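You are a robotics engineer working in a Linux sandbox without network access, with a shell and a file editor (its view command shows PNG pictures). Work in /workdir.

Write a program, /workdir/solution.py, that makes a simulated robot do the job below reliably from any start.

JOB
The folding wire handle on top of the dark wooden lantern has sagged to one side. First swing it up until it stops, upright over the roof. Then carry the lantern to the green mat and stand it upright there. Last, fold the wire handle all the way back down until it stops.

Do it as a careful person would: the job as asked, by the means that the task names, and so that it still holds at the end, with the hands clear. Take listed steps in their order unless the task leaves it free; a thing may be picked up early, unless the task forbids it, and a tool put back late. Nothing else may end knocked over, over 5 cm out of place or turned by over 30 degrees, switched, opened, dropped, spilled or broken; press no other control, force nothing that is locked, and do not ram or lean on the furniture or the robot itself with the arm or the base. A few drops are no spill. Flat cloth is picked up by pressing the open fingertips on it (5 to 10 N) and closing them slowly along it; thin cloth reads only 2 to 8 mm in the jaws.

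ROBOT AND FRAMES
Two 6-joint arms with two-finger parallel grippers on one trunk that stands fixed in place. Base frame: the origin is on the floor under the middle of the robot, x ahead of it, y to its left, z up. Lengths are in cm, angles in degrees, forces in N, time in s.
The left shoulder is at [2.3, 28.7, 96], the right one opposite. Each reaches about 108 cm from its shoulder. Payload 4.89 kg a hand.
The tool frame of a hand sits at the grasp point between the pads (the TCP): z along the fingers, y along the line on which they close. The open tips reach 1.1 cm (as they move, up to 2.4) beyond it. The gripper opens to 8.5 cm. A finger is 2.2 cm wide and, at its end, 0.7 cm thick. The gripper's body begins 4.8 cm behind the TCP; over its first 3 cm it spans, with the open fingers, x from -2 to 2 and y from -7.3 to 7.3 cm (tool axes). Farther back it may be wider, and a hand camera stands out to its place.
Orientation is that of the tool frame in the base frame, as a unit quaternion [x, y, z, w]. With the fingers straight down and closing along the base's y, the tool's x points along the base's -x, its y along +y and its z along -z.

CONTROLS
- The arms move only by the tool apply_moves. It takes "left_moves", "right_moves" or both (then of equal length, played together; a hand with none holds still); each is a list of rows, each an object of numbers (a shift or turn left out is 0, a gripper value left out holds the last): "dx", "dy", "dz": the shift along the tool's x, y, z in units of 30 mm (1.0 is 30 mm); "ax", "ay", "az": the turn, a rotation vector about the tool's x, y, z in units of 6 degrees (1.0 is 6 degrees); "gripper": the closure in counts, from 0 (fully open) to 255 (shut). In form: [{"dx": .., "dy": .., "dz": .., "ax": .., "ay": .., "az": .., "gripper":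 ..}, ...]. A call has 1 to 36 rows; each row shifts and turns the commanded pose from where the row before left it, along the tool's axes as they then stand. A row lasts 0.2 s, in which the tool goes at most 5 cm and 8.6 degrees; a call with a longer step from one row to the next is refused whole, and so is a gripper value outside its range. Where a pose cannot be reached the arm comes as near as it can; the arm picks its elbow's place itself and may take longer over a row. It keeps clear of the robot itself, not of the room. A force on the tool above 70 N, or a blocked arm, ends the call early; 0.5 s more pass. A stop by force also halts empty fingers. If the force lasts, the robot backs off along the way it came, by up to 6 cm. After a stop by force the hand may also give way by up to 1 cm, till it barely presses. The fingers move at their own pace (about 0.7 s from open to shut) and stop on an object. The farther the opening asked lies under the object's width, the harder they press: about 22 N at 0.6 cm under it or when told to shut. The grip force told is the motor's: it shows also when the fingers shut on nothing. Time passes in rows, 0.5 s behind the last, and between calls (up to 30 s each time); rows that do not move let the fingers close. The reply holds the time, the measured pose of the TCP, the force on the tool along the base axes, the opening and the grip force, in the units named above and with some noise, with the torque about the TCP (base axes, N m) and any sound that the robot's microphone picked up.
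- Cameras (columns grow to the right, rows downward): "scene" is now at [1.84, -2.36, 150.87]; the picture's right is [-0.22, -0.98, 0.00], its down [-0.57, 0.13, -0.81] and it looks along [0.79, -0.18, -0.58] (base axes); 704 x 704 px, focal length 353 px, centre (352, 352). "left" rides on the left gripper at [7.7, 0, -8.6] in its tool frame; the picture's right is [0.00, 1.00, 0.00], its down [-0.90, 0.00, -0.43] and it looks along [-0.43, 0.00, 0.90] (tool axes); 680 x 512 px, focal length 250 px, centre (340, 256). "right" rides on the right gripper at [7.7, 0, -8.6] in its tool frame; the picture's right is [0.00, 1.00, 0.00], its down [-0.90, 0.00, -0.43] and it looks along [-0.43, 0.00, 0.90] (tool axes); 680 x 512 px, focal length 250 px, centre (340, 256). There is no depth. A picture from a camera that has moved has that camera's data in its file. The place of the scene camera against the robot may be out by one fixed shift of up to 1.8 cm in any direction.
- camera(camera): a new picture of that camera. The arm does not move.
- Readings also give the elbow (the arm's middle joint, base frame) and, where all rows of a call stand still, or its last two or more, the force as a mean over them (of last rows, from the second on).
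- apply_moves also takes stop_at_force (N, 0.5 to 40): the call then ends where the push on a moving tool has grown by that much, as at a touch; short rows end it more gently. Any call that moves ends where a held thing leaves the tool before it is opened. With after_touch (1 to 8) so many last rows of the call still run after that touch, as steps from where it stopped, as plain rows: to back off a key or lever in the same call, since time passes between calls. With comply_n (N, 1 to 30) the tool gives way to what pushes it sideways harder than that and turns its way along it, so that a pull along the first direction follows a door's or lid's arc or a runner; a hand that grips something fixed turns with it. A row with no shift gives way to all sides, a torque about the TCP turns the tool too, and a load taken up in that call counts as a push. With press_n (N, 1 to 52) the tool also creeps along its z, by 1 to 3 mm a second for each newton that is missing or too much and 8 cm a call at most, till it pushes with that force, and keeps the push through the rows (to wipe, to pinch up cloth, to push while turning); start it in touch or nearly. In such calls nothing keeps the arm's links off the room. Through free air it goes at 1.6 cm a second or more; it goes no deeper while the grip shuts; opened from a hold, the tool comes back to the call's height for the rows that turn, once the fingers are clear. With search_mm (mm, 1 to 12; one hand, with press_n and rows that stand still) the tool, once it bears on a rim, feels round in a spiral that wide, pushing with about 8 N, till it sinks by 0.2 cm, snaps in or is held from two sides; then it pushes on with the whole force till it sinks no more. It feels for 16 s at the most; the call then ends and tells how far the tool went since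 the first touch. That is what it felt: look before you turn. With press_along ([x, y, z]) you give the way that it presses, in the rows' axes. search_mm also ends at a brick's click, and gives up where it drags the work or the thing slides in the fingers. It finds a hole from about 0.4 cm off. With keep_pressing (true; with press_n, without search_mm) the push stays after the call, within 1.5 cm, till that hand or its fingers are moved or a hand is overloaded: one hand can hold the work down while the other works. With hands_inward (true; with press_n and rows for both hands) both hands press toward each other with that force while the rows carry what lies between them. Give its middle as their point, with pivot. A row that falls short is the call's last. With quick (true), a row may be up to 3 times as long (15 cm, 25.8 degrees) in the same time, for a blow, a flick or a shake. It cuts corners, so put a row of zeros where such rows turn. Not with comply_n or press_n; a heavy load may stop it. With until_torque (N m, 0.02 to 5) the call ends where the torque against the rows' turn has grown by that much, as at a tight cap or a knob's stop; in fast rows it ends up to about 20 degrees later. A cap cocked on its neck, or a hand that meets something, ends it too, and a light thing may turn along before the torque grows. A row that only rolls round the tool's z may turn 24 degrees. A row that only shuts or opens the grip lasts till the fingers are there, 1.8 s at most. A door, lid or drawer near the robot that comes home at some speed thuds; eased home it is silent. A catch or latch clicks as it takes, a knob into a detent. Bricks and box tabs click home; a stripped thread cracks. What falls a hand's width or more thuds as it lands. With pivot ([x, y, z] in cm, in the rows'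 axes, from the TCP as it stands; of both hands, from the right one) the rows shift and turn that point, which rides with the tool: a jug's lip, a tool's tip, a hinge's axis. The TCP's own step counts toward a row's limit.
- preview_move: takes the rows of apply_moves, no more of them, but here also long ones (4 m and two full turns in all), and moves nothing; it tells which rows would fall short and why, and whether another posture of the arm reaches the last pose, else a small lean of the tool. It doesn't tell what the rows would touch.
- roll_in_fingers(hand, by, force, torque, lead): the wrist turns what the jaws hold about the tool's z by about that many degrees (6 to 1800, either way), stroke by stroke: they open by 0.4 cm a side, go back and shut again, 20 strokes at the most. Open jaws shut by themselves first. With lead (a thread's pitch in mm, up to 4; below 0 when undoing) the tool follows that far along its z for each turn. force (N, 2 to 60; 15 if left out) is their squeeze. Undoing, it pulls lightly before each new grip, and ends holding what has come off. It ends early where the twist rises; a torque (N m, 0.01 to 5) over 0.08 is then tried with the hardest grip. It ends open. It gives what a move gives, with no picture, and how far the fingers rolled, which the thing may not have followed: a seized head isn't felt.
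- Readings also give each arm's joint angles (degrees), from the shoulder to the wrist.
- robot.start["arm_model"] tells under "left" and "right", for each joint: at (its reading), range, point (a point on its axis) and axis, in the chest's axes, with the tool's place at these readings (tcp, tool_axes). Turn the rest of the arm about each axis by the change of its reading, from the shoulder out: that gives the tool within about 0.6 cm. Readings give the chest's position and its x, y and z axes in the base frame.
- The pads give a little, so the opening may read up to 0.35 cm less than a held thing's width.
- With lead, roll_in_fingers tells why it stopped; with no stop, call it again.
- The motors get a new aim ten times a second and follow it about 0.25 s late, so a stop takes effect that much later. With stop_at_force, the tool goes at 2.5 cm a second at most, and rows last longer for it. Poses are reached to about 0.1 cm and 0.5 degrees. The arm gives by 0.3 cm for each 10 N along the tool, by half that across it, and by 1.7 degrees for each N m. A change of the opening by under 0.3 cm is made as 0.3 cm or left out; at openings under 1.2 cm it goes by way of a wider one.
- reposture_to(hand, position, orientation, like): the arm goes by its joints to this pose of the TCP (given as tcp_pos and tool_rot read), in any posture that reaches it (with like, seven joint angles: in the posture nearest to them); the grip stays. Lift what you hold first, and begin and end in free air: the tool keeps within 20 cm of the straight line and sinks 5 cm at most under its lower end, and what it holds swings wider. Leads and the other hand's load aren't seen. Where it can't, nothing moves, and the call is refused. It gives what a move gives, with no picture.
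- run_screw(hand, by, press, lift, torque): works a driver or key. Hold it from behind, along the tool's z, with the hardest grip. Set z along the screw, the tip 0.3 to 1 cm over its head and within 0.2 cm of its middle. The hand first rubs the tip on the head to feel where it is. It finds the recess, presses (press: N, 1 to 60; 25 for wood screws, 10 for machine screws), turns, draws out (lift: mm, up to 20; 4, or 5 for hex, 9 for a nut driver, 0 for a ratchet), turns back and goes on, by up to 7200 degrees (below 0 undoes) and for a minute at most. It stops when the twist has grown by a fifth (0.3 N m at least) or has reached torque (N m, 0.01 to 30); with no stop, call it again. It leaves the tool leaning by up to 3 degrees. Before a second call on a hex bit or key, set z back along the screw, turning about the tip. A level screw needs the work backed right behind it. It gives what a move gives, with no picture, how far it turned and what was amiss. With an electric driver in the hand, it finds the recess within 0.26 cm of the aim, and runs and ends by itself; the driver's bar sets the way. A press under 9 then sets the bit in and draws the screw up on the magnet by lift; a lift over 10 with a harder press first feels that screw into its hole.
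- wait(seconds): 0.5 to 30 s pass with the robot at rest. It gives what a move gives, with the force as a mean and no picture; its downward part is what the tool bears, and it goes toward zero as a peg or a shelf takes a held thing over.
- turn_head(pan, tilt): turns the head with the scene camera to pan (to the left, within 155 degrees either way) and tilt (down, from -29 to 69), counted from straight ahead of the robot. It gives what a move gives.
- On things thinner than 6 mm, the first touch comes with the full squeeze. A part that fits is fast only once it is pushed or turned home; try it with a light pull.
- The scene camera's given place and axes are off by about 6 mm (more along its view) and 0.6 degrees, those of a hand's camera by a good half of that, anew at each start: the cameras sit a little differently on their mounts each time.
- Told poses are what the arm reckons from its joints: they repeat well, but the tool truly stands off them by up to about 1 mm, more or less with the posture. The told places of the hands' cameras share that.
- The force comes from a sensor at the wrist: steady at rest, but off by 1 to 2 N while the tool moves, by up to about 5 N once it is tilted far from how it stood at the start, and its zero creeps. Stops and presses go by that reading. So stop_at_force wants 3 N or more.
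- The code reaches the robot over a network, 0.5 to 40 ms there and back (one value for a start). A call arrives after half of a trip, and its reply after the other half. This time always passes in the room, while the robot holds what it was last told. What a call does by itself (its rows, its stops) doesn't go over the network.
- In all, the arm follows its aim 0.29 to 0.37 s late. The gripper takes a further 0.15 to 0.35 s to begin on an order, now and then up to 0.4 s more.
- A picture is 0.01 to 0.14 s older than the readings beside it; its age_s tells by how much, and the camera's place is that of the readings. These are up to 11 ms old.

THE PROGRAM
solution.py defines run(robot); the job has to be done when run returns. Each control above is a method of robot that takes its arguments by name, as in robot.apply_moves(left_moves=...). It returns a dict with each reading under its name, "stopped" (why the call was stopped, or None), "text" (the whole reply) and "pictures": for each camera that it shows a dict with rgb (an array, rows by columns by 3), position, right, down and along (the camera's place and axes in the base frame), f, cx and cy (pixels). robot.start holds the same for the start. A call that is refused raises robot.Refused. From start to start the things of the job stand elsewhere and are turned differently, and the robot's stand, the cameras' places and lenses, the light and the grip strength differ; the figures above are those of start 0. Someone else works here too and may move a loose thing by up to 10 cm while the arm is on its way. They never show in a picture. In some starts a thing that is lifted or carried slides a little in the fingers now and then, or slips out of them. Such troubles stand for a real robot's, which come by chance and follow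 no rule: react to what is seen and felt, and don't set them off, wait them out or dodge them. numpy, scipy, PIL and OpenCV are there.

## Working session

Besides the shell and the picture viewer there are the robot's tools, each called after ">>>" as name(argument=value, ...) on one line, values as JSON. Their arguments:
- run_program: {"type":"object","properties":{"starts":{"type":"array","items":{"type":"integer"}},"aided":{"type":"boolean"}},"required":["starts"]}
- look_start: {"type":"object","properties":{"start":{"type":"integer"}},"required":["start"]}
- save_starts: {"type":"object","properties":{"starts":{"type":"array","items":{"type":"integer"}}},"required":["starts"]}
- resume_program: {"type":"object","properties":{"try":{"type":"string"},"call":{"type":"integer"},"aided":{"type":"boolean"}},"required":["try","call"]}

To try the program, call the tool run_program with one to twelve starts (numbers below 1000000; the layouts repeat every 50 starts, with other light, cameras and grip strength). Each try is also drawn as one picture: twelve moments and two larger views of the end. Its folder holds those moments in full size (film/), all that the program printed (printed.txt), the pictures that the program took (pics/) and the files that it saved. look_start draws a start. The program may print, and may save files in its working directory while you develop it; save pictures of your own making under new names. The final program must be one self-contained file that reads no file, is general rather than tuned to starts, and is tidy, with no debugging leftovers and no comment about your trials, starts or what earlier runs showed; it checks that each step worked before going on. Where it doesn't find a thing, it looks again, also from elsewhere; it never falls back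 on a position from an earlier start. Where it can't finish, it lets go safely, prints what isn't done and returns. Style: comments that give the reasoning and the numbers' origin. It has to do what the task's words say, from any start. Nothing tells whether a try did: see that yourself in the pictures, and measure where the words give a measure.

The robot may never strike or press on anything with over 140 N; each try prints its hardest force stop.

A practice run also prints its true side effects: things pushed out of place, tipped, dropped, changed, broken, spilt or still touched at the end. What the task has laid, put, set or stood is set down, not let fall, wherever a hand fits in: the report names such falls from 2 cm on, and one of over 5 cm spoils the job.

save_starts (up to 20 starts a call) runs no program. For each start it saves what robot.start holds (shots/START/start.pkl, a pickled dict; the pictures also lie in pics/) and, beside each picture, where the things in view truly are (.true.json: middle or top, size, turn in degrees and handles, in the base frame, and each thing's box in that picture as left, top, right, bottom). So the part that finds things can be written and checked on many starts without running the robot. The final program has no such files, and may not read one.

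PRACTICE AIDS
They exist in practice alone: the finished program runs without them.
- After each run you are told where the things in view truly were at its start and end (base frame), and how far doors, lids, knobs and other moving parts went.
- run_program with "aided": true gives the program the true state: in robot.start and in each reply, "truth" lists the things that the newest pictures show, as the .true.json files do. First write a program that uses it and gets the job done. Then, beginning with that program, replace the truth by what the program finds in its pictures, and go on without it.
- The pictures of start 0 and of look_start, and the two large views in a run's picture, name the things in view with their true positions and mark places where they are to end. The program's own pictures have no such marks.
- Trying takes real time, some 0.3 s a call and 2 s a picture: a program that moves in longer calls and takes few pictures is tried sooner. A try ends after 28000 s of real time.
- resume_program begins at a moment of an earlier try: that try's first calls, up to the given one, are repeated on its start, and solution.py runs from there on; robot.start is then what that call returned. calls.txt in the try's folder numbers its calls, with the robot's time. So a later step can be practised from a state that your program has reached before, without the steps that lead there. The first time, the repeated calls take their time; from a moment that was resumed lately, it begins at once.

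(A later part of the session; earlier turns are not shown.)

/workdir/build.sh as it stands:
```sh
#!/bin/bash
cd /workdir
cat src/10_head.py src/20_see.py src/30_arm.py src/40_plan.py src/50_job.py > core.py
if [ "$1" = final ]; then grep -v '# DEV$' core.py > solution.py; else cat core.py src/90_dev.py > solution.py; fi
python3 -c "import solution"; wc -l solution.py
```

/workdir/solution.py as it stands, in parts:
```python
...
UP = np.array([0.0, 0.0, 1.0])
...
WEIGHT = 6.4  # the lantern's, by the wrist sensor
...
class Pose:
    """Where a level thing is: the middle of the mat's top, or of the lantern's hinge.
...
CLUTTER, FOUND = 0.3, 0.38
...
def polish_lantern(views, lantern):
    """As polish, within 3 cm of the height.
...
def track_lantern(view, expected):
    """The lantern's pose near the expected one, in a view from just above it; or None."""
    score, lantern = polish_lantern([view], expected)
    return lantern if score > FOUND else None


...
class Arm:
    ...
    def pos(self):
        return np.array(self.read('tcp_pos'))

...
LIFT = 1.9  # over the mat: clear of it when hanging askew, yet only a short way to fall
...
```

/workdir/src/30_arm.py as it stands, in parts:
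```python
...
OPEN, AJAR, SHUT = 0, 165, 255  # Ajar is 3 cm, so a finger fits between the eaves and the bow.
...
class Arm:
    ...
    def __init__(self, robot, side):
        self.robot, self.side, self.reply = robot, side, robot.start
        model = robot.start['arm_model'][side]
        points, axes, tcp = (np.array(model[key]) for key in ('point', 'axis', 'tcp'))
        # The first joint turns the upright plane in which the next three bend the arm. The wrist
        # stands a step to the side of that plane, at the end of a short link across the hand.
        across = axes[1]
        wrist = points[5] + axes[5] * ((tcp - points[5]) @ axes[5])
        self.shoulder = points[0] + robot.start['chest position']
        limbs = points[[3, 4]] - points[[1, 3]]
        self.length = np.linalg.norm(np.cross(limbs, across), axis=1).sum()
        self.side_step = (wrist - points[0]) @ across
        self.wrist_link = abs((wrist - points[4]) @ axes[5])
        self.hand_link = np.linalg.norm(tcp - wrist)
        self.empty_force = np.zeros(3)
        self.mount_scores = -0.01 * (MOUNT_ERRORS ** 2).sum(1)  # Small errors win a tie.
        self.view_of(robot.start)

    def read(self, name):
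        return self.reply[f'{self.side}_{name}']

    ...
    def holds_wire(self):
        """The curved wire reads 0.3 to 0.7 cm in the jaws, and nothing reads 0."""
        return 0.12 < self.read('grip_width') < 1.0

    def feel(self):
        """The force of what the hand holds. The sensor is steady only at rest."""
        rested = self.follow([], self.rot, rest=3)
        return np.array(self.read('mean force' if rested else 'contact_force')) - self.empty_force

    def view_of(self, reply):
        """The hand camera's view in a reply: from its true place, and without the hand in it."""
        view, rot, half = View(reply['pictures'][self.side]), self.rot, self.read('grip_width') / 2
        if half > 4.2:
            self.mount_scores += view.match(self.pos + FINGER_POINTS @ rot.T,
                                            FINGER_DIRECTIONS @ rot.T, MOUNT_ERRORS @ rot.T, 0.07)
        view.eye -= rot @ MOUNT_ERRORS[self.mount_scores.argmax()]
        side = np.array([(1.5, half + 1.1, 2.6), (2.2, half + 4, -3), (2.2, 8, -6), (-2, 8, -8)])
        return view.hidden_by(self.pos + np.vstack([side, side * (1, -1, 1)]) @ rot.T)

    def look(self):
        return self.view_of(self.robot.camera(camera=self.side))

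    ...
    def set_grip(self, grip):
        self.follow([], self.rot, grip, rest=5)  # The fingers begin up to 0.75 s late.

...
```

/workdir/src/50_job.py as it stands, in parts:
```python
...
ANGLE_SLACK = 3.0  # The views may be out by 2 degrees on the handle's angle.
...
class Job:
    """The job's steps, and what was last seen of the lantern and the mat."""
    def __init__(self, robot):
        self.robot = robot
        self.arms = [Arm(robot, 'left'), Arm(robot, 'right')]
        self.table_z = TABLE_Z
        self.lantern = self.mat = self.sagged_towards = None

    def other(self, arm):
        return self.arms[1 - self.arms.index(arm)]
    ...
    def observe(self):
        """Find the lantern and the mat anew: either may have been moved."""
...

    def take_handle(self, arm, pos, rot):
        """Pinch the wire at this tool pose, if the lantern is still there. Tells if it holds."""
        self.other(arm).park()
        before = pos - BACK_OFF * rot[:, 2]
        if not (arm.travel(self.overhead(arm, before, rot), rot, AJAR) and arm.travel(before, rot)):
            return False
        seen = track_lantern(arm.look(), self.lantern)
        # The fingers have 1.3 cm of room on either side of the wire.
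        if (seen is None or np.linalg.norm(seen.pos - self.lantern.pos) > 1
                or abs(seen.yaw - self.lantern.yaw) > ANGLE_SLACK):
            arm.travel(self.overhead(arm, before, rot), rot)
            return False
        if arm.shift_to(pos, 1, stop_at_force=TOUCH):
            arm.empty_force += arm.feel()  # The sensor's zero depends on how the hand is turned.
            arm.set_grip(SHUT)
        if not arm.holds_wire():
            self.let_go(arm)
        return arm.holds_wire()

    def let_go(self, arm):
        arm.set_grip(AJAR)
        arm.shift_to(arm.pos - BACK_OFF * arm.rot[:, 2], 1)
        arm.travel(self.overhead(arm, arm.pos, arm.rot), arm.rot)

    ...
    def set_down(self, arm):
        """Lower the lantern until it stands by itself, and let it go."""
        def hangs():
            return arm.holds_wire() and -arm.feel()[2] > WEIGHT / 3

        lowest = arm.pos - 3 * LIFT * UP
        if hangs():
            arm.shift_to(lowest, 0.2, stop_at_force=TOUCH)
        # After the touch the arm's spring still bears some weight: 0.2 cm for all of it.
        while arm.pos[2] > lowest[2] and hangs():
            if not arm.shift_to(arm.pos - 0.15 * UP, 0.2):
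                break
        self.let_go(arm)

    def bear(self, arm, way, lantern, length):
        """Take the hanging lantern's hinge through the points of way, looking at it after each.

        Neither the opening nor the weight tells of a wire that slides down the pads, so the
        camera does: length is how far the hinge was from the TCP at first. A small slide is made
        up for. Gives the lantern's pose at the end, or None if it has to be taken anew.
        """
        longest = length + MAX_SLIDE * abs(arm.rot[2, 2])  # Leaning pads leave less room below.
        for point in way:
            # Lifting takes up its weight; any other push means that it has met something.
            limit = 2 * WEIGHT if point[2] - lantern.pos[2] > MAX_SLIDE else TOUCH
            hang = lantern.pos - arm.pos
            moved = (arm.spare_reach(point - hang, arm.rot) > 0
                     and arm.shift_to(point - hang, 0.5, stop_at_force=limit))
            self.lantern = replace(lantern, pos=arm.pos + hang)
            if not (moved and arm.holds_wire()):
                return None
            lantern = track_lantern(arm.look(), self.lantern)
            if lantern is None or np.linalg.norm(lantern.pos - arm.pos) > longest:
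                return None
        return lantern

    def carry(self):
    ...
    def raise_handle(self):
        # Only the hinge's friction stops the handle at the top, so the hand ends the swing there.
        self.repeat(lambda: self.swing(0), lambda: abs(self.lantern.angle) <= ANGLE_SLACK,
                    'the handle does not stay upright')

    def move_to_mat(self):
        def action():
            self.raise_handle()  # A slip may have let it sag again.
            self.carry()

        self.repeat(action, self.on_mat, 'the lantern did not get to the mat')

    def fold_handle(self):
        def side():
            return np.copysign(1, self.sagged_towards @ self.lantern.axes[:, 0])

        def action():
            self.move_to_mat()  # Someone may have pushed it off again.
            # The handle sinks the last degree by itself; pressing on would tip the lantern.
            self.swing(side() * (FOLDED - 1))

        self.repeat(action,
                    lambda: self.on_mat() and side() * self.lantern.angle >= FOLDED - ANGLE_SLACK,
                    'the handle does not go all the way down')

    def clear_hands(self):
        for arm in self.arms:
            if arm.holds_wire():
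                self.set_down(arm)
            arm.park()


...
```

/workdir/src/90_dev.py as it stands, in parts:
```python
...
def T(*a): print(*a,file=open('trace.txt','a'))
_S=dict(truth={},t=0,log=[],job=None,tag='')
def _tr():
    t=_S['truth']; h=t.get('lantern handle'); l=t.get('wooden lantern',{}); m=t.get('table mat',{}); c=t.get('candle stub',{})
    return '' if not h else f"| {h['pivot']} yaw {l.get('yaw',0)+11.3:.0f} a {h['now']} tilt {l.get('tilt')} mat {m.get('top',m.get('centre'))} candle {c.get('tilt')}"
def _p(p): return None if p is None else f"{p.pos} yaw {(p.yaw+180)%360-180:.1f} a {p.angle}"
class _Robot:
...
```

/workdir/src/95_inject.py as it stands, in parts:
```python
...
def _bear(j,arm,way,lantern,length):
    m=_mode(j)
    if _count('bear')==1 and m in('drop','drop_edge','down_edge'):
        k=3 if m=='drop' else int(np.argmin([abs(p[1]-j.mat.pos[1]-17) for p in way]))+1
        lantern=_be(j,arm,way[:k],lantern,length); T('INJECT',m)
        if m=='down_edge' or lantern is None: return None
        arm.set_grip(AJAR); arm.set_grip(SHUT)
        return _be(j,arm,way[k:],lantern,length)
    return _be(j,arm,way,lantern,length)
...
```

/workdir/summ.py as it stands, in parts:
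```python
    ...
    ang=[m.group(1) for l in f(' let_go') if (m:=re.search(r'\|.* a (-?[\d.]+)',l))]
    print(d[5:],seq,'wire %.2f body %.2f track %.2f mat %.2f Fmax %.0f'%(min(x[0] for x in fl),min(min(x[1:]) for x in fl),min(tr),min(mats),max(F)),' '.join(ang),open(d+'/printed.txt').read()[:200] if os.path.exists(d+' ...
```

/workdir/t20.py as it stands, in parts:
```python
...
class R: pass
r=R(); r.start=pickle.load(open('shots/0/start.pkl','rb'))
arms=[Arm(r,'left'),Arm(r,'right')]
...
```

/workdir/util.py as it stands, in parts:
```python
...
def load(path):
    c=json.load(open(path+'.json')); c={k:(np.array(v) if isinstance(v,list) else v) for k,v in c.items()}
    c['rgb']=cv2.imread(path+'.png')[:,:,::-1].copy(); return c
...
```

View /workdir/pics/f31b.png

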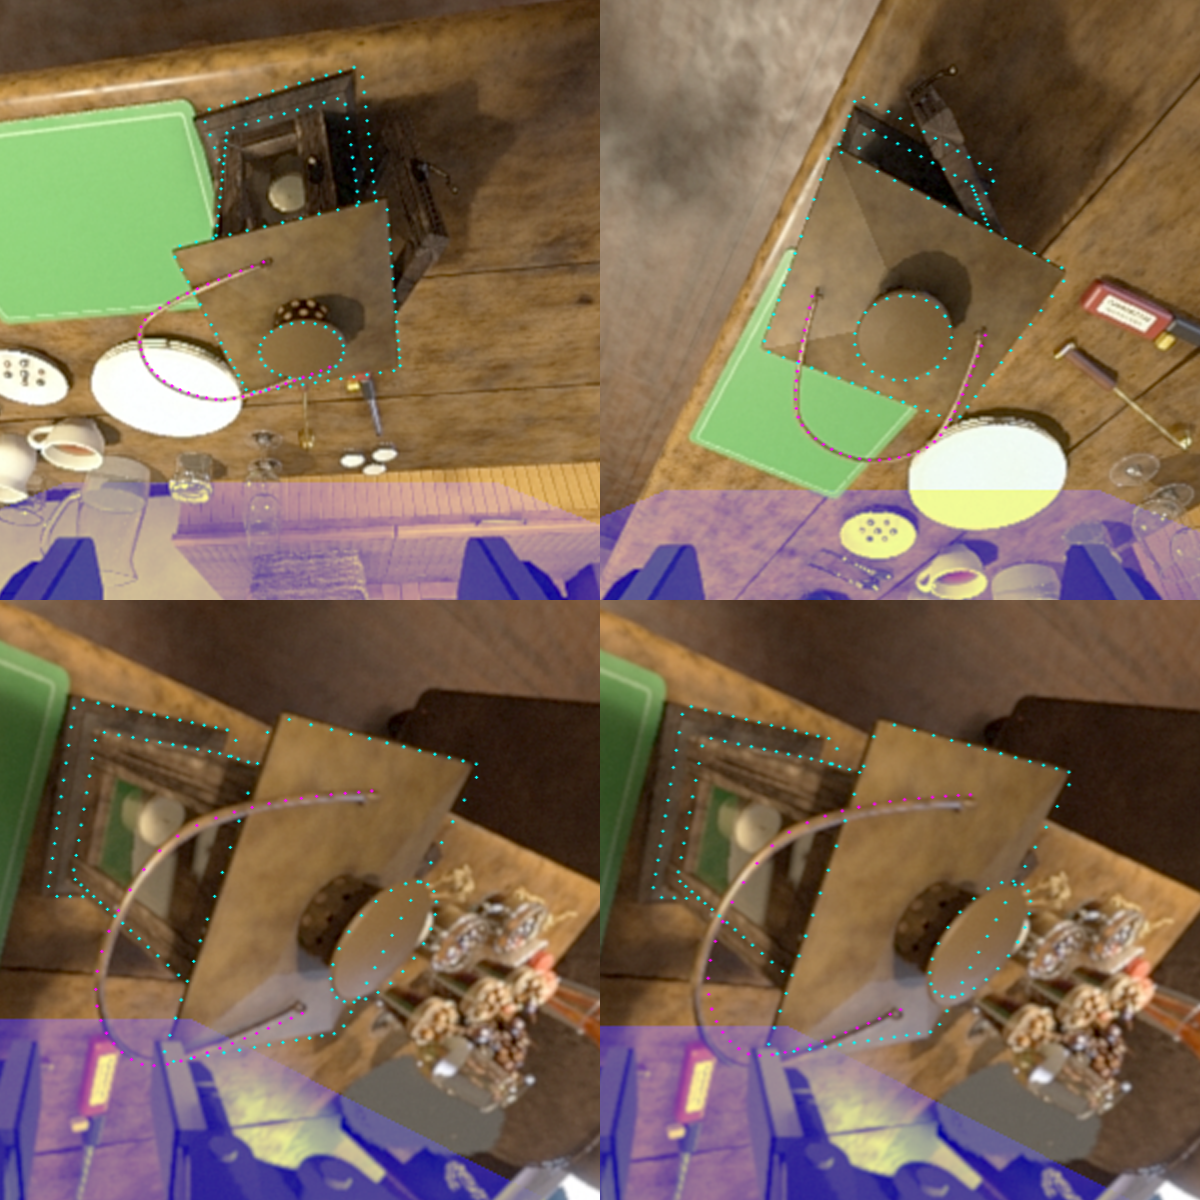

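```bash
cd /workdir && export OMP_NUM_THREADS=1 OPENBLAS_NUM_THREADS=1 && python3 - <<'E'
def sub(p,*pairs):
    s=open(p).read()
    for a,b in pairs:
        assert s.count(a)==1,(p,a)
        s=s.replace(a,b)
    open(p,'w').write(s)
sub('src/30_arm.py',
('''    def view_of(self, reply):
''','''    def bears_lantern(self):
        """Under a third of its weight, the rest of it is on the table."""
        return self.holds_wire() and -self.feel()[2] > WEIGHT / 3

    def view_of(self, reply):
'''))
sub('src/50_job.py',
('''        self.lantern = self.mat = self.sagged_towards = None
''','''        self.lantern = self.mat = self.sagged_towards = None
        self.doubted = None  # the lantern's pose that the last approach couldn't confirm
'''),
('''    def take_handle(self, arm, pos, rot):
''','''    def still_there(self, arm):
        """Whether the lantern is where it was seen, by a last look from just above the handle.

        One view misjudges a lantern that leans on the mat's edge, or is lit to the table's
        colour. So it is overruled where two fresh views have shown the same pose once more.
        """
        poses = track_lantern(arm.look(), self.lantern), self.doubted
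        # The fingers have 1.3 cm of room on either side of the wire.
        there = any(np.linalg.norm(pose.pos - self.lantern.pos) < 1
                    and abs((pose.yaw - self.lantern.yaw + 90) % 180 - 90) < ANGLE_SLACK
                    for pose in poses if pose is not None)
        self.doubted = None if there else self.lantern
        return there

    def take_handle(self, arm, pos, rot):
'''),
('''        seen = track_lantern(arm.look(), self.lantern)
        # The fingers have 1.3 cm of room on either side of the wire.
        if (seen is None or np.linalg.norm(seen.pos - self.lantern.pos) > 1
                or abs(seen.yaw - self.lantern.yaw) > ANGLE_SLACK):
''','''        if not self.still_there(arm):
'''),
('''        def hangs():
            return arm.holds_wire() and -arm.feel()[2] > WEIGHT / 3

        lowest = arm.pos - 3 * LIFT * UP
        if hangs():
''','''        lowest = arm.pos - 3 * LIFT * UP
        if arm.bears_lantern():
'''),
('lowest[2] and hangs():','lowest[2] and arm.bears_lantern():'),
('''            lantern = track_lantern(arm.look(), self.lantern)
            if lantern is None or np''','''            lantern = track_lantern(arm.look(), self.lantern)
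            if lantern is None and arm.bears_lantern():
                lantern = self.lantern  # Its outline is too faint here, but it still hangs free.
            if lantern is None or np'''),
('''        lantern = track_lantern(arm.look(), self.lantern)
        if lantern is not None:
            length = np.linalg.norm(lantern.pos - arm.pos)
            lantern = self.bear(arm, way, lantern, length)
''','''        lantern = track_lantern(arm.look(), self.lantern) or self.lantern
        # Of the two measures the longer counts: one too short would look like a slide at once.
        length = max(np.linalg.norm(pose.pos - arm.pos) for pose in (lantern, self.lantern))
        lantern = self.bear(arm, way, lantern, length)
'''),
("'the handle does not stay upright'","'the handle did not come upright'"),
("'the handle does not go all the way down'","'the handle did not go all the way down'"))
import pickle
m=pickle.load(open('shots/0/start.pkl','rb'))['arm_model']
import json
open('src/96_resume.py','w').write('''

# ==== DEV resume shim
_MODEL=%s
def run(robot):
    st=dict(robot.start); T('RESUME',st['text'][:900]); st.setdefault('arm_model',_MODEL); st['pictures']={}
    for c in ('scene','left','right'):
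        r=robot.camera(camera=c); st['pictures'].update(r['pictures']); _S['truth'].update({t['name']:t for t in r.get('truth',[])})
    T(_tr()); R=_Robot(robot); R.start=st
    j=Job(R); _S['job']=j; h=_S['truth']['lantern handle']; j.lantern=Pose(np.array(h['pivot']),0)
    a=j.arms[1]; a.feel(); a.look(); T(_tr()); a.set_grip(AJAR); a.look(); T('ajar',_tr()); j.let_go(a); a.look(); T('back',_tr())
    j.mat=Pose(np.array([78,-20,75.6]),90); j.sagged_towards=np.array([0,-1,0]); j.observe(); j.move_to_mat(); j.fold_handle(); j.clear_hands(); T('END')
'''%json.dumps(m,default=lambda a:a.tolist()))
E
./build.sh; cat src/96_resume.py >> solution.py; python3 -c "import solution"
```

```text
892 solution.pyTraceback (most recent call last):
  File "<string>", line 1, in <module>
    import solution
  File "/workdir/solution.py", line 896, in <module>
    _MODEL={"left": {"at": [15.64, -5.97, 0.0, 80.38, 74.41, 89.99, 15.63], "range": [[-170.0, 170.0], [-95.0, 112.0], [0.0, 0.0], [2.0, 164.0], [-66.0, 273.0], [-170.0, 170.0], [-175.0, 175.0]], "point": [[6.0, 42.0, 0.0], [2.28, 28.71, 0.0], [2.28, 28.71, 0.0], [1.56, 42.52, 42.27], [37.92, 32.34, 52.8], [34.5, 20.11, 52.8], [44.13, 17.41, 42.8]], "axis": [[0.0, 0.0, -1.0], [0.2695, 0.963, 0.0], [0.0, 0.0, 0.0], [0.2695, 0.963, 0.0], [-0.2695, -0.963, 0.0], [0.963, -0.2695, 0.0], [0.0, 0.0002, 1.0]], "slides": [false, false, false, false, false, false, false], "tcp": [44.13, 17.41, 28.6], "tool_axes": [[-1.0, 0.0001, 0.0], [0.0001, 1.0, -0.0002], [0.0, -0.0002, -1.0]]}, "right": {"at": [7.52, -1.97, 0.0, 85.73, 83.7, 90.02, 7.5], "range": [[-170.0, 170.0], [-95.0, 112.0], [0.0, 0.0], [2.0, 164.0], [-66.0, 273.0], [-170.0, 170.0], [-175.0, 175.0]], "point": [[6.0, -42.0, 0.0], [4.19, -28.32, 0.0], [4.19, -28.32, 0.0], [4.46,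 -41.5, 42.47], [43.09, -36.4, 46.74], [41.43, -23.81, 46.74], [51.34, -22.5, 36.73]], "axis": [[0.0, 0.0, 1.0], [-0.1309, 0.9914, 0.0], [0.0, 0.0, 0.0], [-0.1309, 0.9914, 0.0], [0.1309, -0.9914, 0.0], [-0.9914, -0.1309, 0.0011], [-0.001, -0.0005, -1.0]], "slides": [false, false, false, false, false, false, false], "tcp": [51.32, -22.51, 22.52], "tool_axes": [[-1.0, -0.0003, 0.001], [-0.0003, 1.0, -0.0005], [-0.001, -0.0005, -1.0]]}}
                                                                                                                                                                                                                                                                                                                                                                                                                                                                                                                                       ^^^^^
NameError: name 'false' is not defined. Did you mean: 'False'?
```

>>> resume_program(try="014_start31", call=52, aided=true)

```text
start 31: the program crashed; ended at 107 s after 0 calls; force stops 0; side effects: none; picture: runs/015_start31/film.png
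truly, at the start (base frame, cm): lantern handle middle [73.2, 0.4, 93.4], turned to 88.0 degrees (shut 0.0, open 88.0); wooden lantern middle [71.5, 7.2, 85.6], turned -84.0 degrees; table mat top [78.0, -20.0, 75.6], turned -90.0 degrees; lantern hook middle [66.0, 16.0, 85.4], turned to 160.0 degrees (shut 0.0, open 175.0); lantern door middle [71.0, 13.4, 84.2], turned to 19.0 degrees (shut 0.0, open 120.0)
truly, at the end (base frame, cm): lantern handle middle [76.0, -4.4, 94.2], turned to 86.4 degrees (shut 0.0, open 88.0); wooden lantern middle [74.2, 2.0, 85.9], turned -83.0 degrees; table mat top [78.0, -20.0, 75.6], turned -90.0 degrees; lantern door middle [74.0, 9.1, 84.2], turned to 31.3 degrees (shut 0.0, open 120.0); lantern hook middle [69.6, 12.6, 85.2], turned to 160.0 degrees (shut 0.0, open 175.0); candle stub middle [73.3, 1.6, 78.2], turned -129.0 degrees; table mat middle [78.0, -20.0, 75.3], turned -90.0 degrees; gas lighter middle [106.1, 8.8, 76.0], turned 10.0 degrees
truly, parts that move: lantern handle turns from 0 (shut) to 88 (open) degrees: 88 at the start, -0.4 to 88 on the way, 86.4 at the end; lantern hook turns from 0 (shut) to 175 (open) degrees: 160 at the start, 160 to 160 on the way, 160 at the end; lantern door turns from 0 (shut) to 120 (open) degrees: 19 at the start, 19 to 31.3 on the way, 31.3 at the end; left table drawer slides from 0 (shut) to 320 (open) mm: 0 at the start, 0 to 0 on the way, 0 at the end; mousse jar lid turns from 0 (shut) to 215 (open) degrees: 196.1 at the start, 196.1 to 196.1 on the way, 196.1 at the end
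Traceback (most recent call last):
  File "solution.py", line 896, in <module>
    _MODEL={"left": {"at": [15.64, -5.97, 0.0, 80.38, 74.41, 89.99, 15.63], "range": [[-170.0, 170.0], [-95.0, 112.0], [0.0, 0.0], [2.0, 164.0], [-66.0, 273.0], [-170.0, 170.0], [-175.0, 175.0]], "point": [[6.0, 42.0, 0.0], [2.28, 28.71, 0.0], [2.28, 28.71, 0.0], [1.56, 42.52, 42.27], [37.92, 32.34, 52.8], [34.5, 20.11, 52.8], [44.13, 17.41, 42.8]], "axis": [[0.0, 0.0, -1.0], [0.2695, 0.963, 0.0], [0.0, 0.0, 0.0], [0.2695, 0.963, 0.0], [-0.2695, -0.963, 0.0], [0.963, -0.2695, 0.0], [0.0, 0.0002, 1.0]], "slides": [false, false, false, false, false, false, false], "tcp": [44.13, 17.41, 28.6], "tool_axes": [[-1.0, 0.0001, 0.0], [0.0001, 1.0, -0.0002], [0.0, -0.0002, -1.0]]}, "right": {"at": [7.52, -1.97, 0.0, 85.73, 83.7, 90.02, 7.5], "range": [[-170.0, 170.0], [-95.0, 112.0], [0.0, 0.0], [2.0, 164.0], [-66.0, 273.0], [-170.0, 170.0], [-175.0, 175.0]], "point": [[6.0, -42.0, 0.0], [4.19, -28.32, 0.0], [4.19, -28.32, 0.0], [4.46, -41.5, 42.47], [43.09, -36.4, 46.74], [41.43, -23.81, 46.74], [51.34, -22.5, 36.73]], "axis": [[0.0, 0.0, 1.0], [-0.1309, 0.9914, 0.0], [0.0, 0.0, 0.0], [-0.1309, 0.9914, 0.0], [0.1309, -0.9914, 0.0], [-0.9914, -0.1309, 0.0011], [-0.001, -0.0005, -1.0]], "slides": [false, false, false, false, false, false, false], "tcp": [51.32, -22.51, 22.52], "tool_axes": [[-1.0, -0.0003, 0.001], [-0.0003, 1.0, -0.0005], [-0.001, -0.0005, -1.0]]}}
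                                                                                                                                                                                                                                                                                                                                                                                                                                                                                                                                       ^^^^^
NameError: name 'false' is not defined. Did you mean: 'False'?
```

```bash
cd /workdir && sed -i 's/false/False/g' src/96_resume.py && ./build.sh && cat src/96_resume.py >> solution.py && python3 -c "import solution" && echo ok
```

```text
892 solution.py
ok
```

>>> resume_program(try="014_start31", call=52, aided=true)

```text
start 31: the program ran to its end; ended at 331 s after 122 calls; force stops 0; side effects: none; picture: runs/016_start31/film.png
truly, at the start (base frame, cm): lantern handle middle [73.2, 0.4, 93.4], turned to 88.0 degrees (shut 0.0, open 88.0); wooden lantern middle [71.5, 7.2, 85.6], turned -84.0 degrees; table mat top [78.0, -20.0, 75.6], turned -90.0 degrees; lantern hook middle [66.0, 16.0, 85.4], turned to 160.0 degrees (shut 0.0, open 175.0); lantern door middle [71.0, 13.4, 84.2], turned to 19.0 degrees (shut 0.0, open 120.0)
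truly, at the end (base frame, cm): lantern handle middle [80.5, -27.4, 94.0], turned to 88.0 degrees (shut 0.0, open 88.0); wooden lantern middle [78.6, -20.6, 86.2], turned -82.0 degrees; table mat top [78.0, -20.0, 75.6], turned -90.0 degrees
truly, parts that move: lantern handle turns from 0 (shut) to 88 (open) degrees: 88 at the start, -3.8 to 88 on the way, 88 at the end; lantern hook turns from 0 (shut) to 175 (open) degrees: 160 at the start, 160 to 160.1 on the way, 160.1 at the end; lantern door turns from 0 (shut) to 120 (open) degrees: 19 at the start, 19 to 31.6 on the way, 31.5 at the end; left table drawer slides from 0 (shut) to 320 (open) mm: 0 at the start, 0 to 0 on the way, 0 at the end; lighter trigger slides from 0 (shut) to 9 (open) mm: -0 at the start, -0 to -0 on the way, -0 at the end; right table drawer slides from 0 (shut) to 320 (open) mm: 0 at the start, 0 to 0 on the way, 0 at the end
```

```bash
cd /workdir && grep -v ' feel' runs/016_start31/trace.txt | sed 's/mat \[.*//' | cut -c1-190
```

```text
RESUME time: 106.9
left_tcp_pos: [52.11, 41.96, 123.98]
left_tool_rot: [-0.244, 0.925, -0.209, 0.202]
left_contact_force: [-0.5, -0.2, -0.2]
left_torque: [0.0, -0.07, 0.04]
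left_grip_width: 8.53
left_finger_force: 0.1
left_joint angles: [-33.7, -21.7, 0.0, 103.1, 97.2, 59.8, 0.1]
left_elbow: [-6.69, 32.68, 135.5]
right_tcp_pos: [73.19, 1.12, 108.19]
right_tool_rot: [-0.141, 0.985, 0.058, 0.08]
right_contact_force: [0.7, 0.0, 0.7]
right_torque: [0.0, 0.11, 0.01]
right_grip_width: 0.36
right_finger_force: 0.1
right_joint angles: [21.7, 36.0, 0.0, 54.5, 100.9, 85.7, 5.8]
right_elbow: [28.9, -32.11, 130.41]
right joints allow a turn about the tool's z of: [170.0, -180.0]
chest position: [0.01, -0.01, 95.98]
chest axes: [[1.0, 0.0, 0.0001], [0.0, 1.0, 0.0001], [-0.0001, -0.0001, 1.0]]
head pan, tilt: [0.0, 38.0]
stopped in row 9 (right hand): the force on the tool changed by as much as was asked; th
| [73.7, 2.3, 93.4] yaw -72 a 88.0 tilt 3 
| [73.7, 2.3, 93.4] yaw -72 a 88.0 tilt 3 
ajar | [73.7, 2.3, 93.4] yaw -72 a 88.0 tilt 3 
116 let_go  | [73.7, 2.3, 93.4] yaw -72 a 88.0 tilt 3 
back | [73.7, 2.3, 93.4] yaw -72 a 88.0 tilt 3 
126 fit_lantern ('[73.85  2.35 93.55] yaw -70.5 a 86.0', array([0.68, 0.54, 0.59], dtype=float32)) | [73.7, 2.3, 93.4] yaw -72 a 88.0 tilt 3 
126 fit_mat ('[ 78.24 -19.96  75.6 ] yaw 90.3 a 0.0', 0.96) | [73.7, 2.3, 93.4] yaw -72 a 88.0 tilt 3 
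126 plan_swing ('right', 25.0, -15.0, 10.0, 180.0, 0.31904782132553156) | [73.7, 2.3, 93.4] yaw -72 a 88.0 tilt 3 
138 track_lantern ('[73.7  3.7 92.4] yaw -71.1 a 86.0', 0.52, True) | [73.7, 2.3, 93.4] yaw -72 a 88.0 tilt 3 
141 take_handle (False, 3.04) | [73.7, 2.3, 93.4] yaw -72 a 88.0 tilt 3 
150 fit_lantern ('[73.85  2.35 93.5 ] yaw -70.5 a 87.0', array([0.7 , 0.52, 0.58], dtype=float32)) | [73.7, 2.3, 93.4] yaw -72 a 88.0 tilt 3 
150 fit_mat ('[ 78.22 -19.94  75.6 ] yaw 90.0 a 0.0', 0.96) | [73.7, 2.3, 93.4] yaw -72 a 88.0 tilt 3 
150 plan_swing ('right', 25.0, -15.0, 10.0, 180.0, 0.3243434695903073) | [73.7, 2.3, 93.4] yaw -72 a 88.0 tilt 3 
164 track_lantern ('[73.75  3.55 92.6 ] yaw -71.4 a 87.0', 0.52, True) | [73.7, 2.3, 93.4] yaw -72 a 88.0 tilt 3 
172 take_handle (True, 0.61) | [73.9, 2.1, 93.4] yaw -72 a 87.9 tilt 2 
203 let_go  | [73.8, 2.2, 93.4] yaw -72 a 1.4 tilt 3 
214 fit_lantern ('[73.9   2.25 93.6 ] yaw -71.1 a -2.0', array([0.85, 0.5 , 0.58], dtype=float32)) | [73.8, 2.2, 93.4] yaw -72 a 1.4 tilt 3 
214 fit_mat ('[ 78.26 -19.98  75.6 ] yaw 90.0 a 0.0', 0.96) | [73.8, 2.2, 93.4] yaw -72 a 1.4 tilt 3 
214 plan_carry ('right', 0.0, 10.0, 180.0, 0.06965256064896931, array([ 78.26, -19.98,  95.6 ])) | [73.8, 2.2, 93.4] yaw -72 a 1.4 tilt 3 
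227 track_lantern ('[74.1  2.3 93. ] yaw -71.7 a -2.0', 0.65, True) | [73.8, 2.2, 93.4] yaw -72 a 1.4 tilt 3 
234 take_handle (True, 0.32) | [73.8, 2.2, 93.4] yaw -72 a 0.5 tilt 3 
234 track_lantern ('[74.    2.25 93.  ] yaw -71.7 a -2.0', 0.65, True) | [73.8, 2.2, 93.4] yaw -72 a 0.5 tilt 3 
237 track_lantern ('[73.85  2.74 95.6 ] yaw -71.4 a -2.0', 0.72, True) | [73.7, 2.6, 96.0] yaw -72 a 1.1 tilt 1 
240 track_lantern ('[74.66 -1.41 95.56] yaw -71.1 a -2.0', 0.69, True) | [74.4, -1.5, 96.0] yaw -72 a 1.9 tilt 2 
243 track_lantern ('[75.26 -5.16 95.66] yaw -71.1 a -2.0', 0.73, True) | [75.1, -5.3, 96.1] yaw -72 a 1.9 tilt 2 
246 track_lantern ('[76.12 -8.78 95.66] yaw -71.1 a -2.0', 0.69, True) | [75.9, -9.0, 96.0] yaw -72 a 1.9 tilt 2 
249 track_lantern ('[ 76.82 -12.62  95.59] yaw -71.1 a -2.0', 0.71, True) | [76.6, -12.8, 95.9] yaw -72 a 2.0 tilt 2 
251 track_lantern ('[ 77.61 -16.24  95.54] yaw -71.1 a -2.0', 0.74, True) | [77.4, -16.4, 95.9] yaw -72 a 1.8 tilt 2 
254 track_lantern ('[ 78.25 -20.03  95.59] yaw -71.1 a -2.0', 0.74, True) | [78.0, -20.2, 95.9] yaw -72 a 1.9 tilt 2 
254 bear (True, 0.32) | [78.0, -20.2, 95.9] yaw -72 a 1.9 tilt 2 
254 fit_mat ('[ 78.4  -19.45  75.6 ] yaw 90.0 a 0.0', 0.86) | [78.0, -20.2, 95.9] yaw -72 a 1.9 tilt 2 
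   STOP stopped in row 14 (right hand): the force on the tool changed by as much as was asked; the commanded | [78.3, -20.7, 93.8] yaw -72 a -2.6 tilt 0 
269 let_go  | [78.2, -20.7, 93.7] yaw -72 a -2.6 tilt 0 
274 fit_lantern ('[ 78.2  -20.58  93.75] yaw -71.1 a -4.0', array([0.68, 0.67, 0.72], dtype=float32)) | [78.2, -20.7, 93.7] yaw -72 a -2.6 tilt 0 
274 fit_mat ('[ 78.01 -19.9   75.6 ] yaw 90.0 a 0.0', 0.93) | [78.2, -20.7, 93.7] yaw -72 a -2.6 tilt 0 
274 plan_swing ('right', -25.0, 25.0, 0.0, 180.0, 0.25151124500378463) | [78.2, -20.7, 93.7] yaw -72 a -2.6 tilt 0 
281 track_lantern ('[ 78.25 -20.68  93.6 ] yaw -71.4 a -4.0', 0.73, True) | [78.2, -20.7, 93.7] yaw -72 a -2.6 tilt 0 
288 take_handle (True, 0.44) | [78.2, -20.7, 93.7] yaw -72 a -3.8 tilt 0 
321 let_go  | [78.2, -20.7, 93.7] yaw -71 a 88.0 tilt 0 
326 fit_lantern ('[ 78.3  -20.48  93.65] yaw -71.1 a 87.0', array([0.58, 0.66, 0.75], dtype=float32)) | [78.2, -20.7, 93.7] yaw -71 a 88.0 tilt 0 
326 fit_mat ('[ 78.01 -19.89  75.6 ] yaw 89.7 a 0.0', 0.94) | [78.2, -20.7, 93.7] yaw -71 a 88.0 tilt 0 
END
```

```bash
cd /workdir && python3 - <<'E'
import re
p='src/95_inject.py'; s=open(p).read()
s=re.sub(r"_MODE=\{.*?\}\n","_MODE={72.9:'drop_edge',77.6:'drop_edge',71.9:'drop_edge',77.3:'drop_edge',85.2:'drop_edge',86.6:'drop_edge',81.3:'drop_edge',74.9:'blind'}\n",s,1)
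s=s.replace("j.mat.pos[1]-17","j.mat.pos[1]-np.random.default_rng(len(way)+int(way[0][0])).uniform(15,21)")
s+='''_tl=track_lantern
def track_lantern(v,e): return None if _S.get('mode')=='blind' else _tl0(v,e)
'''
s=s.replace('_tl=track_lantern\n','''def _tl0(v,e):
    sc,l=polish_lantern([v],e); T(f"{_S['t']:.0f} track_lantern",(_p(l),round(float(sc),2),bool(sc>FOUND)),_tr()); return l if sc>FOUND else None
''')
open(p,'w').write(s)
E
./build.sh && cat src/95_inject.py >> solution.py && python3 -c "import solution" && echo ok && sed -i 's/min(tr),/min(tr or [0]),/' summ.py
```

```text
892 solution.py
ok<stdin>:3: DeprecationWarning: 'count' is passed as positional argument
```

>>> run_program(starts=[157,159,160,165,167,156,150,163], aided=true)

```text
start 157: the program ran to its end; ended at 293 s after 158 calls; force stops 0; side effects: none; picture: runs/017_start157/film.png
truly, at the start (base frame, cm): lantern handle middle [68.2, 18.6, 93.4], turned to 88.0 degrees (shut 0.0, open 88.0); wooden lantern middle [73.1, 23.6, 85.6], turned -143.0 degrees; table mat top [78.0, -15.0, 75.6], turned -90.0 degrees
truly, at the end (base frame, cm): lantern handle middle [72.7, -20.3, 94.0], turned to 88.0 degrees (shut 0.0, open 88.0); wooden lantern middle [78.1, -15.8, 86.2], turned -149.0 degrees; table mat top [78.0, -15.0, 75.6], turned -90.0 degrees
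truly, parts that move: lantern handle turns from 0 (shut) to 88 (open) degrees: 88 at the start, -7.1 to 88 on the way, 88 at the end; lantern door turns from 0 (shut) to 120 (open) degrees: 19 at the start, 16.8 to 19 on the way, 17.7 at the end; mousse jar lid turns from 0 (shut) to 215 (open) degrees: 196.1 at the start, 196.1 to 196.1 on the way, 196.1 at the end; lantern hook turns from 0 (shut) to 175 (open) degrees: 160 at the start, 160 to 160.1 on the way, 160.1 at the end; left table drawer slides from 0 (shut) to 320 (open) mm: 0 at the start, 0 to 0 on the way, 0 at the end; lighter trigger slides from 0 (shut) to 9 (open) mm: -0 at the start, -0 to -0 on the way, -0 at the end

start 159: the program ran to its end; ended at 289 s after 156 calls; force stops 0; side effects: none; picture: runs/017_start159/film.png
truly, at the start (base frame, cm): lantern handle middle [83.2, 7.2, 93.4], turned to 88.0 degrees (shut 0.0, open 88.0); wooden lantern middle [77.9, 11.7, 85.6], turned -49.0 degrees; table mat top [78.0, -20.0, 75.6], turned -90.0 degrees; lantern hook middle [68.4, 15.8, 85.4], turned to 160.0 degrees (shut 0.0, open 175.0); lantern door middle [73.9, 16.5, 84.2], turned to 19.0 degrees (shut 0.0, open 120.0)
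truly, at the end (base frame, cm): lantern handle middle [83.9, -24.0, 94.0], turned to 88.0 degrees (shut 0.0, open 88.0); wooden lantern middle [78.3, -19.8, 86.2], turned -45.0 degrees; table mat top [78.0, -20.0, 75.6], turned -90.0 degrees
truly, parts that move: lantern handle turns from 0 (shut) to 88 (open) degrees: 88 at the start, -9.1 to 88 on the way, 88 at the end; lantern hook turns from 0 (shut) to 175 (open) degrees: 160 at the start, 160 to 160.1 on the way, 160.1 at the end; lantern door turns from 0 (shut) to 120 (open) degrees: 19 at the start, 18.9 to 23.3 on the way, 23.1 at the end; lighter trigger slides from 0 (shut) to 9 (open) mm: -0 at the start, -0 to -0 on the way, -0 at the end; left table drawer slides from 0 (shut) to 320 (open) mm: 0 at the start, 0 to 0 on the way, 0 at the end; mousse jar lid turns from 0 (shut) to 215 (open) degrees: 196.1 at the start, 196.1 to 196.1 on the way, 196.1 at the end

start 160: the program ran to its end; ended at 269 s after 148 calls; force stops 0; side effects: none; picture: runs/017_start160/film.png
truly, at the start (base frame, cm): lantern handle middle [78.9, 21.9, 93.4], turned to 88.0 degrees (shut 0.0, open 88.0); wooden lantern middle [72.0, 23.2, 85.6], turned -19.0 degrees; table mat top [75.9, -10.0, 75.6], turned -87.0 degrees
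truly, at the end (base frame, cm): lantern handle middle [83.4, -10.9, 94.0], turned to 88.0 degrees (shut 0.0, open 88.0); wooden lantern middle [76.4, -11.2, 86.2], turned -5.0 degrees; table mat top [75.9, -10.0, 75.6], turned -87.0 degrees
truly, parts that move: lantern handle turns from 0 (shut) to 88 (open) degrees: 88 at the start, -7.9 to 88 on the way, 88 at the end; lantern hook turns from 0 (shut) to 175 (open) degrees: 160 at the start, 160 to 160.1 on the way, 160.1 at the end; lantern door turns from 0 (shut) to 120 (open) degrees: 19 at the start, 18.9 to 27 on the way, 27 at the end; mousse jar lid turns from 0 (shut) to 215 (open) degrees: 196.1 at the start, 196.1 to 196.1 on the way, 196.1 at the end; lighter trigger slides from 0 (shut) to 9 (open) mm: -0 at the start, -0 to -0 on the way, -0 at the end; left table drawer slides from 0 (shut) to 320 (open) mm: 0 at the start, 0 to 0 on the way, 0 at the end

start 165: the program ran to its end; ended at 250 s after 135 calls; force stops 0; side effects: none; picture: runs/017_start165/film.png
truly, at the start (base frame, cm): lantern handle middle [70.7, 19.3, 93.4], turned to 88.0 degrees (shut 0.0, open 88.0); wooden lantern middle [77.4, 21.4, 85.6], turned -171.0 degrees; table mat top [78.0, -25.0, 75.6], turned -90.0 degrees
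truly, at the end (base frame, cm): lantern handle middle [77.5, -6.6, 100.5], turned to -10.2 degrees (shut 0.0, open 88.0); wooden lantern middle [76.3, -8.3, 86.1], turned -178.0 degrees; table mat top [78.0, -25.0, 75.6], turned -90.0 degrees
truly, parts that move: lantern handle turns from 0 (shut) to 88 (open) degrees: 88 at the start, -10.2 to 88 on the way, -10.2 at the end; lantern door turns from 0 (shut) to 120 (open) degrees: 19 at the start, 17.6 to 19.1 on the way, 17.6 at the end; mousse jar lid turns from 0 (shut) to 215 (open) degrees: 196.1 at the start, 196.1 to 196.1 on the way, 196.1 at the end; lighter trigger slides from 0 (shut) to 9 (open) mm: -0 at the start, -0 to -0 on the way, -0 at the end; left table drawer slides from 0 (shut) to 320 (open) mm: 0 at the start, 0 to 0 on the way, 0 at the end
Stopped: the standing lantern is not to be seen. Not done: stand the lantern on the mat; fold the handle down.

start 167: the program ran to its end; ended at 292 s after 157 calls; force stops 0; side effects: none; picture: runs/017_start167/film.png
truly, at the start (base frame, cm): lantern handle middle [90.3, 30.5, 93.4], turned to 88.0 degrees (shut 0.0, open 88.0); wooden lantern middle [85.0, 25.9, 85.6], turned 33.0 degrees; table mat top [80.2, -11.6, 75.6], turned 87.0 degrees
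truly, at the end (base frame, cm): lantern handle middle [86.0, -7.1, 94.0], turned to 88.0 degrees (shut 0.0, open 88.0); wooden lantern middle [80.6, -11.5, 86.2], turned 31.0 degrees; table mat top [80.2, -11.6, 75.6], turned 87.0 degrees
truly, parts that move: lantern handle turns from 0 (shut) to 88 (open) degrees: 88 at the start, -27.7 to 88 on the way, 88 at the end; lantern door turns from 0 (shut) to 120 (open) degrees: 19 at the start, 18.8 to 19.9 on the way, 18.9 at the end; lantern hook turns from 0 (shut) to 175 (open) degrees: 160 at the start, 160 to 160.2 on the way, 160.2 at the end; mousse jar lid turns from 0 (shut) to 215 (open) degrees: 196.1 at the start, 196.1 to 196.1 on the way, 196.1 at the end; mousse jar clasp turns from 0 (shut) to 140 (open) degrees: 139.5 at the start, 139.5 to 139.5 on the way, 139.5 at the end; lighter trigger slides from 0 (shut) to 9 (open) mm: -0 at the start, -0 to -0 on the way, -0 at the end; left table drawer slides from 0 (shut) to 320 (open) mm: 0 at the start, 0 to 0 on the way, 0 at the end

start 156: the program ran to its end; ended at 324 s after 186 calls; force stops 0; side effects: none; picture: runs/017_start156/film.png
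truly, at the start (base frame, cm): lantern handle middle [83.2, 11.3, 93.4], turned to 88.0 degrees (shut 0.0, open 88.0); wooden lantern middle [86.9, 17.2, 85.6], turned -130.0 degrees; table mat top [83.0, -25.0, 75.6], turned -90.0 degrees
truly, at the end (base frame, cm): lantern handle middle [79.7, -31.6, 94.0], turned to 88.0 degrees (shut 0.0, open 88.0); wooden lantern middle [83.2, -25.5, 86.2], turned -127.0 degrees; table mat top [83.0, -25.0, 75.6], turned -90.0 degrees
truly, parts that move: lantern handle turns from 0 (shut) to 88 (open) degrees: 88 at the start, -4.6 to 88 on the way, 88 at the end; lantern door turns from 0 (shut) to 120 (open) degrees: 19 at the start, 18.7 to 22 on the way, 22 at the end; mousse jar lid turns from 0 (shut) to 215 (open) degrees: 196.1 at the start, 196.1 to 196.1 on the way, 196.1 at the end; lantern hook turns from 0 (shut) to 175 (open) degrees: 160 at the start, 160 to 160.1 on the way, 160.1 at the end; left table drawer slides from 0 (shut) to 320 (open) mm: 0 at the start, 0 to 0 on the way, 0 at the end; lighter trigger slides from 0 (shut) to 9 (open) mm: -0 at the start, -0 to -0 on the way, -0 at the end; right table drawer slides from 0 (shut) to 320 (open) mm: 0 at the start, 0 to 0 on the way, 0 at the end

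start 150: the program ran to its end; ended at 263 s after 142 calls; force stops 0; side effects: none; picture: runs/017_start150/film.png
truly, at the start (base frame, cm): lantern handle middle [82.0, -5.2, 93.4], turned to 88.0 degrees (shut 0.0, open 88.0); wooden lantern middle [81.7, 1.8, 85.6], turned -95.0 degrees; table mat top [83.0, -25.0, 75.6], turned -90.0 degrees
truly, at the end (base frame, cm): lantern handle middle [84.2, -32.4, 94.0], turned to 88.0 degrees (shut 0.0, open 88.0); wooden lantern middle [83.1, -25.4, 86.2], turned -89.0 degrees; table mat top [83.0, -25.0, 75.6], turned -90.0 degrees
truly, parts that move: lantern handle turns from 0 (shut) to 88 (open) degrees: 88 at the start, -2.6 to 88 on the way, 88 at the end; lantern hook turns from 0 (shut) to 175 (open) degrees: 160 at the start, 160 to 160 on the way, 160 at the end; lantern door turns from 0 (shut) to 120 (open) degrees: 19 at the start, 18.8 to 27.5 on the way, 27.3 at the end; left table drawer slides from 0 (shut) to 320 (open) mm: 0 at the start, 0 to 0 on the way, 0 at the end; lighter trigger slides from 0 (shut) to 9 (open) mm: -0 at the start, -0 to -0 on the way, -0 at the end; mousse jar lid turns from 0 (shut) to 215 (open) degrees: 196.1 at the start, 196.1 to 196.1 on the way, 196.1 at the end; right table drawer slides from 0 (shut) to 320 (open) mm: 0 at the start, 0 to 0 on the way, 0 at the end

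start 163: the program ran to its end; ended at 248 s after 144 calls; force stops 0; side effects: none; picture: runs/017_start163/film.png
truly, at the start (base frame, cm): lantern handle middle [72.9, 7.1, 93.4], turned to 88.0 degrees (shut 0.0, open 88.0); wooden lantern middle [75.3, 13.7, 85.6], turned -118.0 degrees; table mat top [78.0, -20.0, 75.6], turned -90.0 degrees; lantern hook middle [75.6, 24.0, 85.4], turned to 160.0 degrees (shut 0.0, open 175.0)
truly, at the end (base frame, cm): lantern handle middle [76.2, -25.8, 94.0], turned to 88.0 degrees (shut 0.0, open 88.0); wooden lantern middle [78.5, -19.2, 86.2], turned -118.0 degrees; table mat top [78.0, -20.0, 75.6], turned -90.0 degrees
truly, parts that move: lantern handle turns from 0 (shut) to 88 (open) degrees: 88 at the start, -0.5 to 88 on the way, 88 at the end; lantern hook turns from 0 (shut) to 175 (open) degrees: 160 at the start, 160 to 160 on the way, 160 at the end; lantern door turns from 0 (shut) to 120 (open) degrees: 19 at the start, 18.9 to 19 on the way, 18.9 at the end; left table drawer slides from 0 (shut) to 320 (open) mm: 0 at the start, 0 to 0 on the way, 0 at the end; lighter trigger slides from 0 (shut) to 9 (open) mm: -0 at the start, -0 to -0 on the way, -0 at the end; mousse jar lid turns from 0 (shut) to 215 (open) degrees: 196.1 at the start, 196.1 to 196.1 on the way, 196.1 at the end
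```

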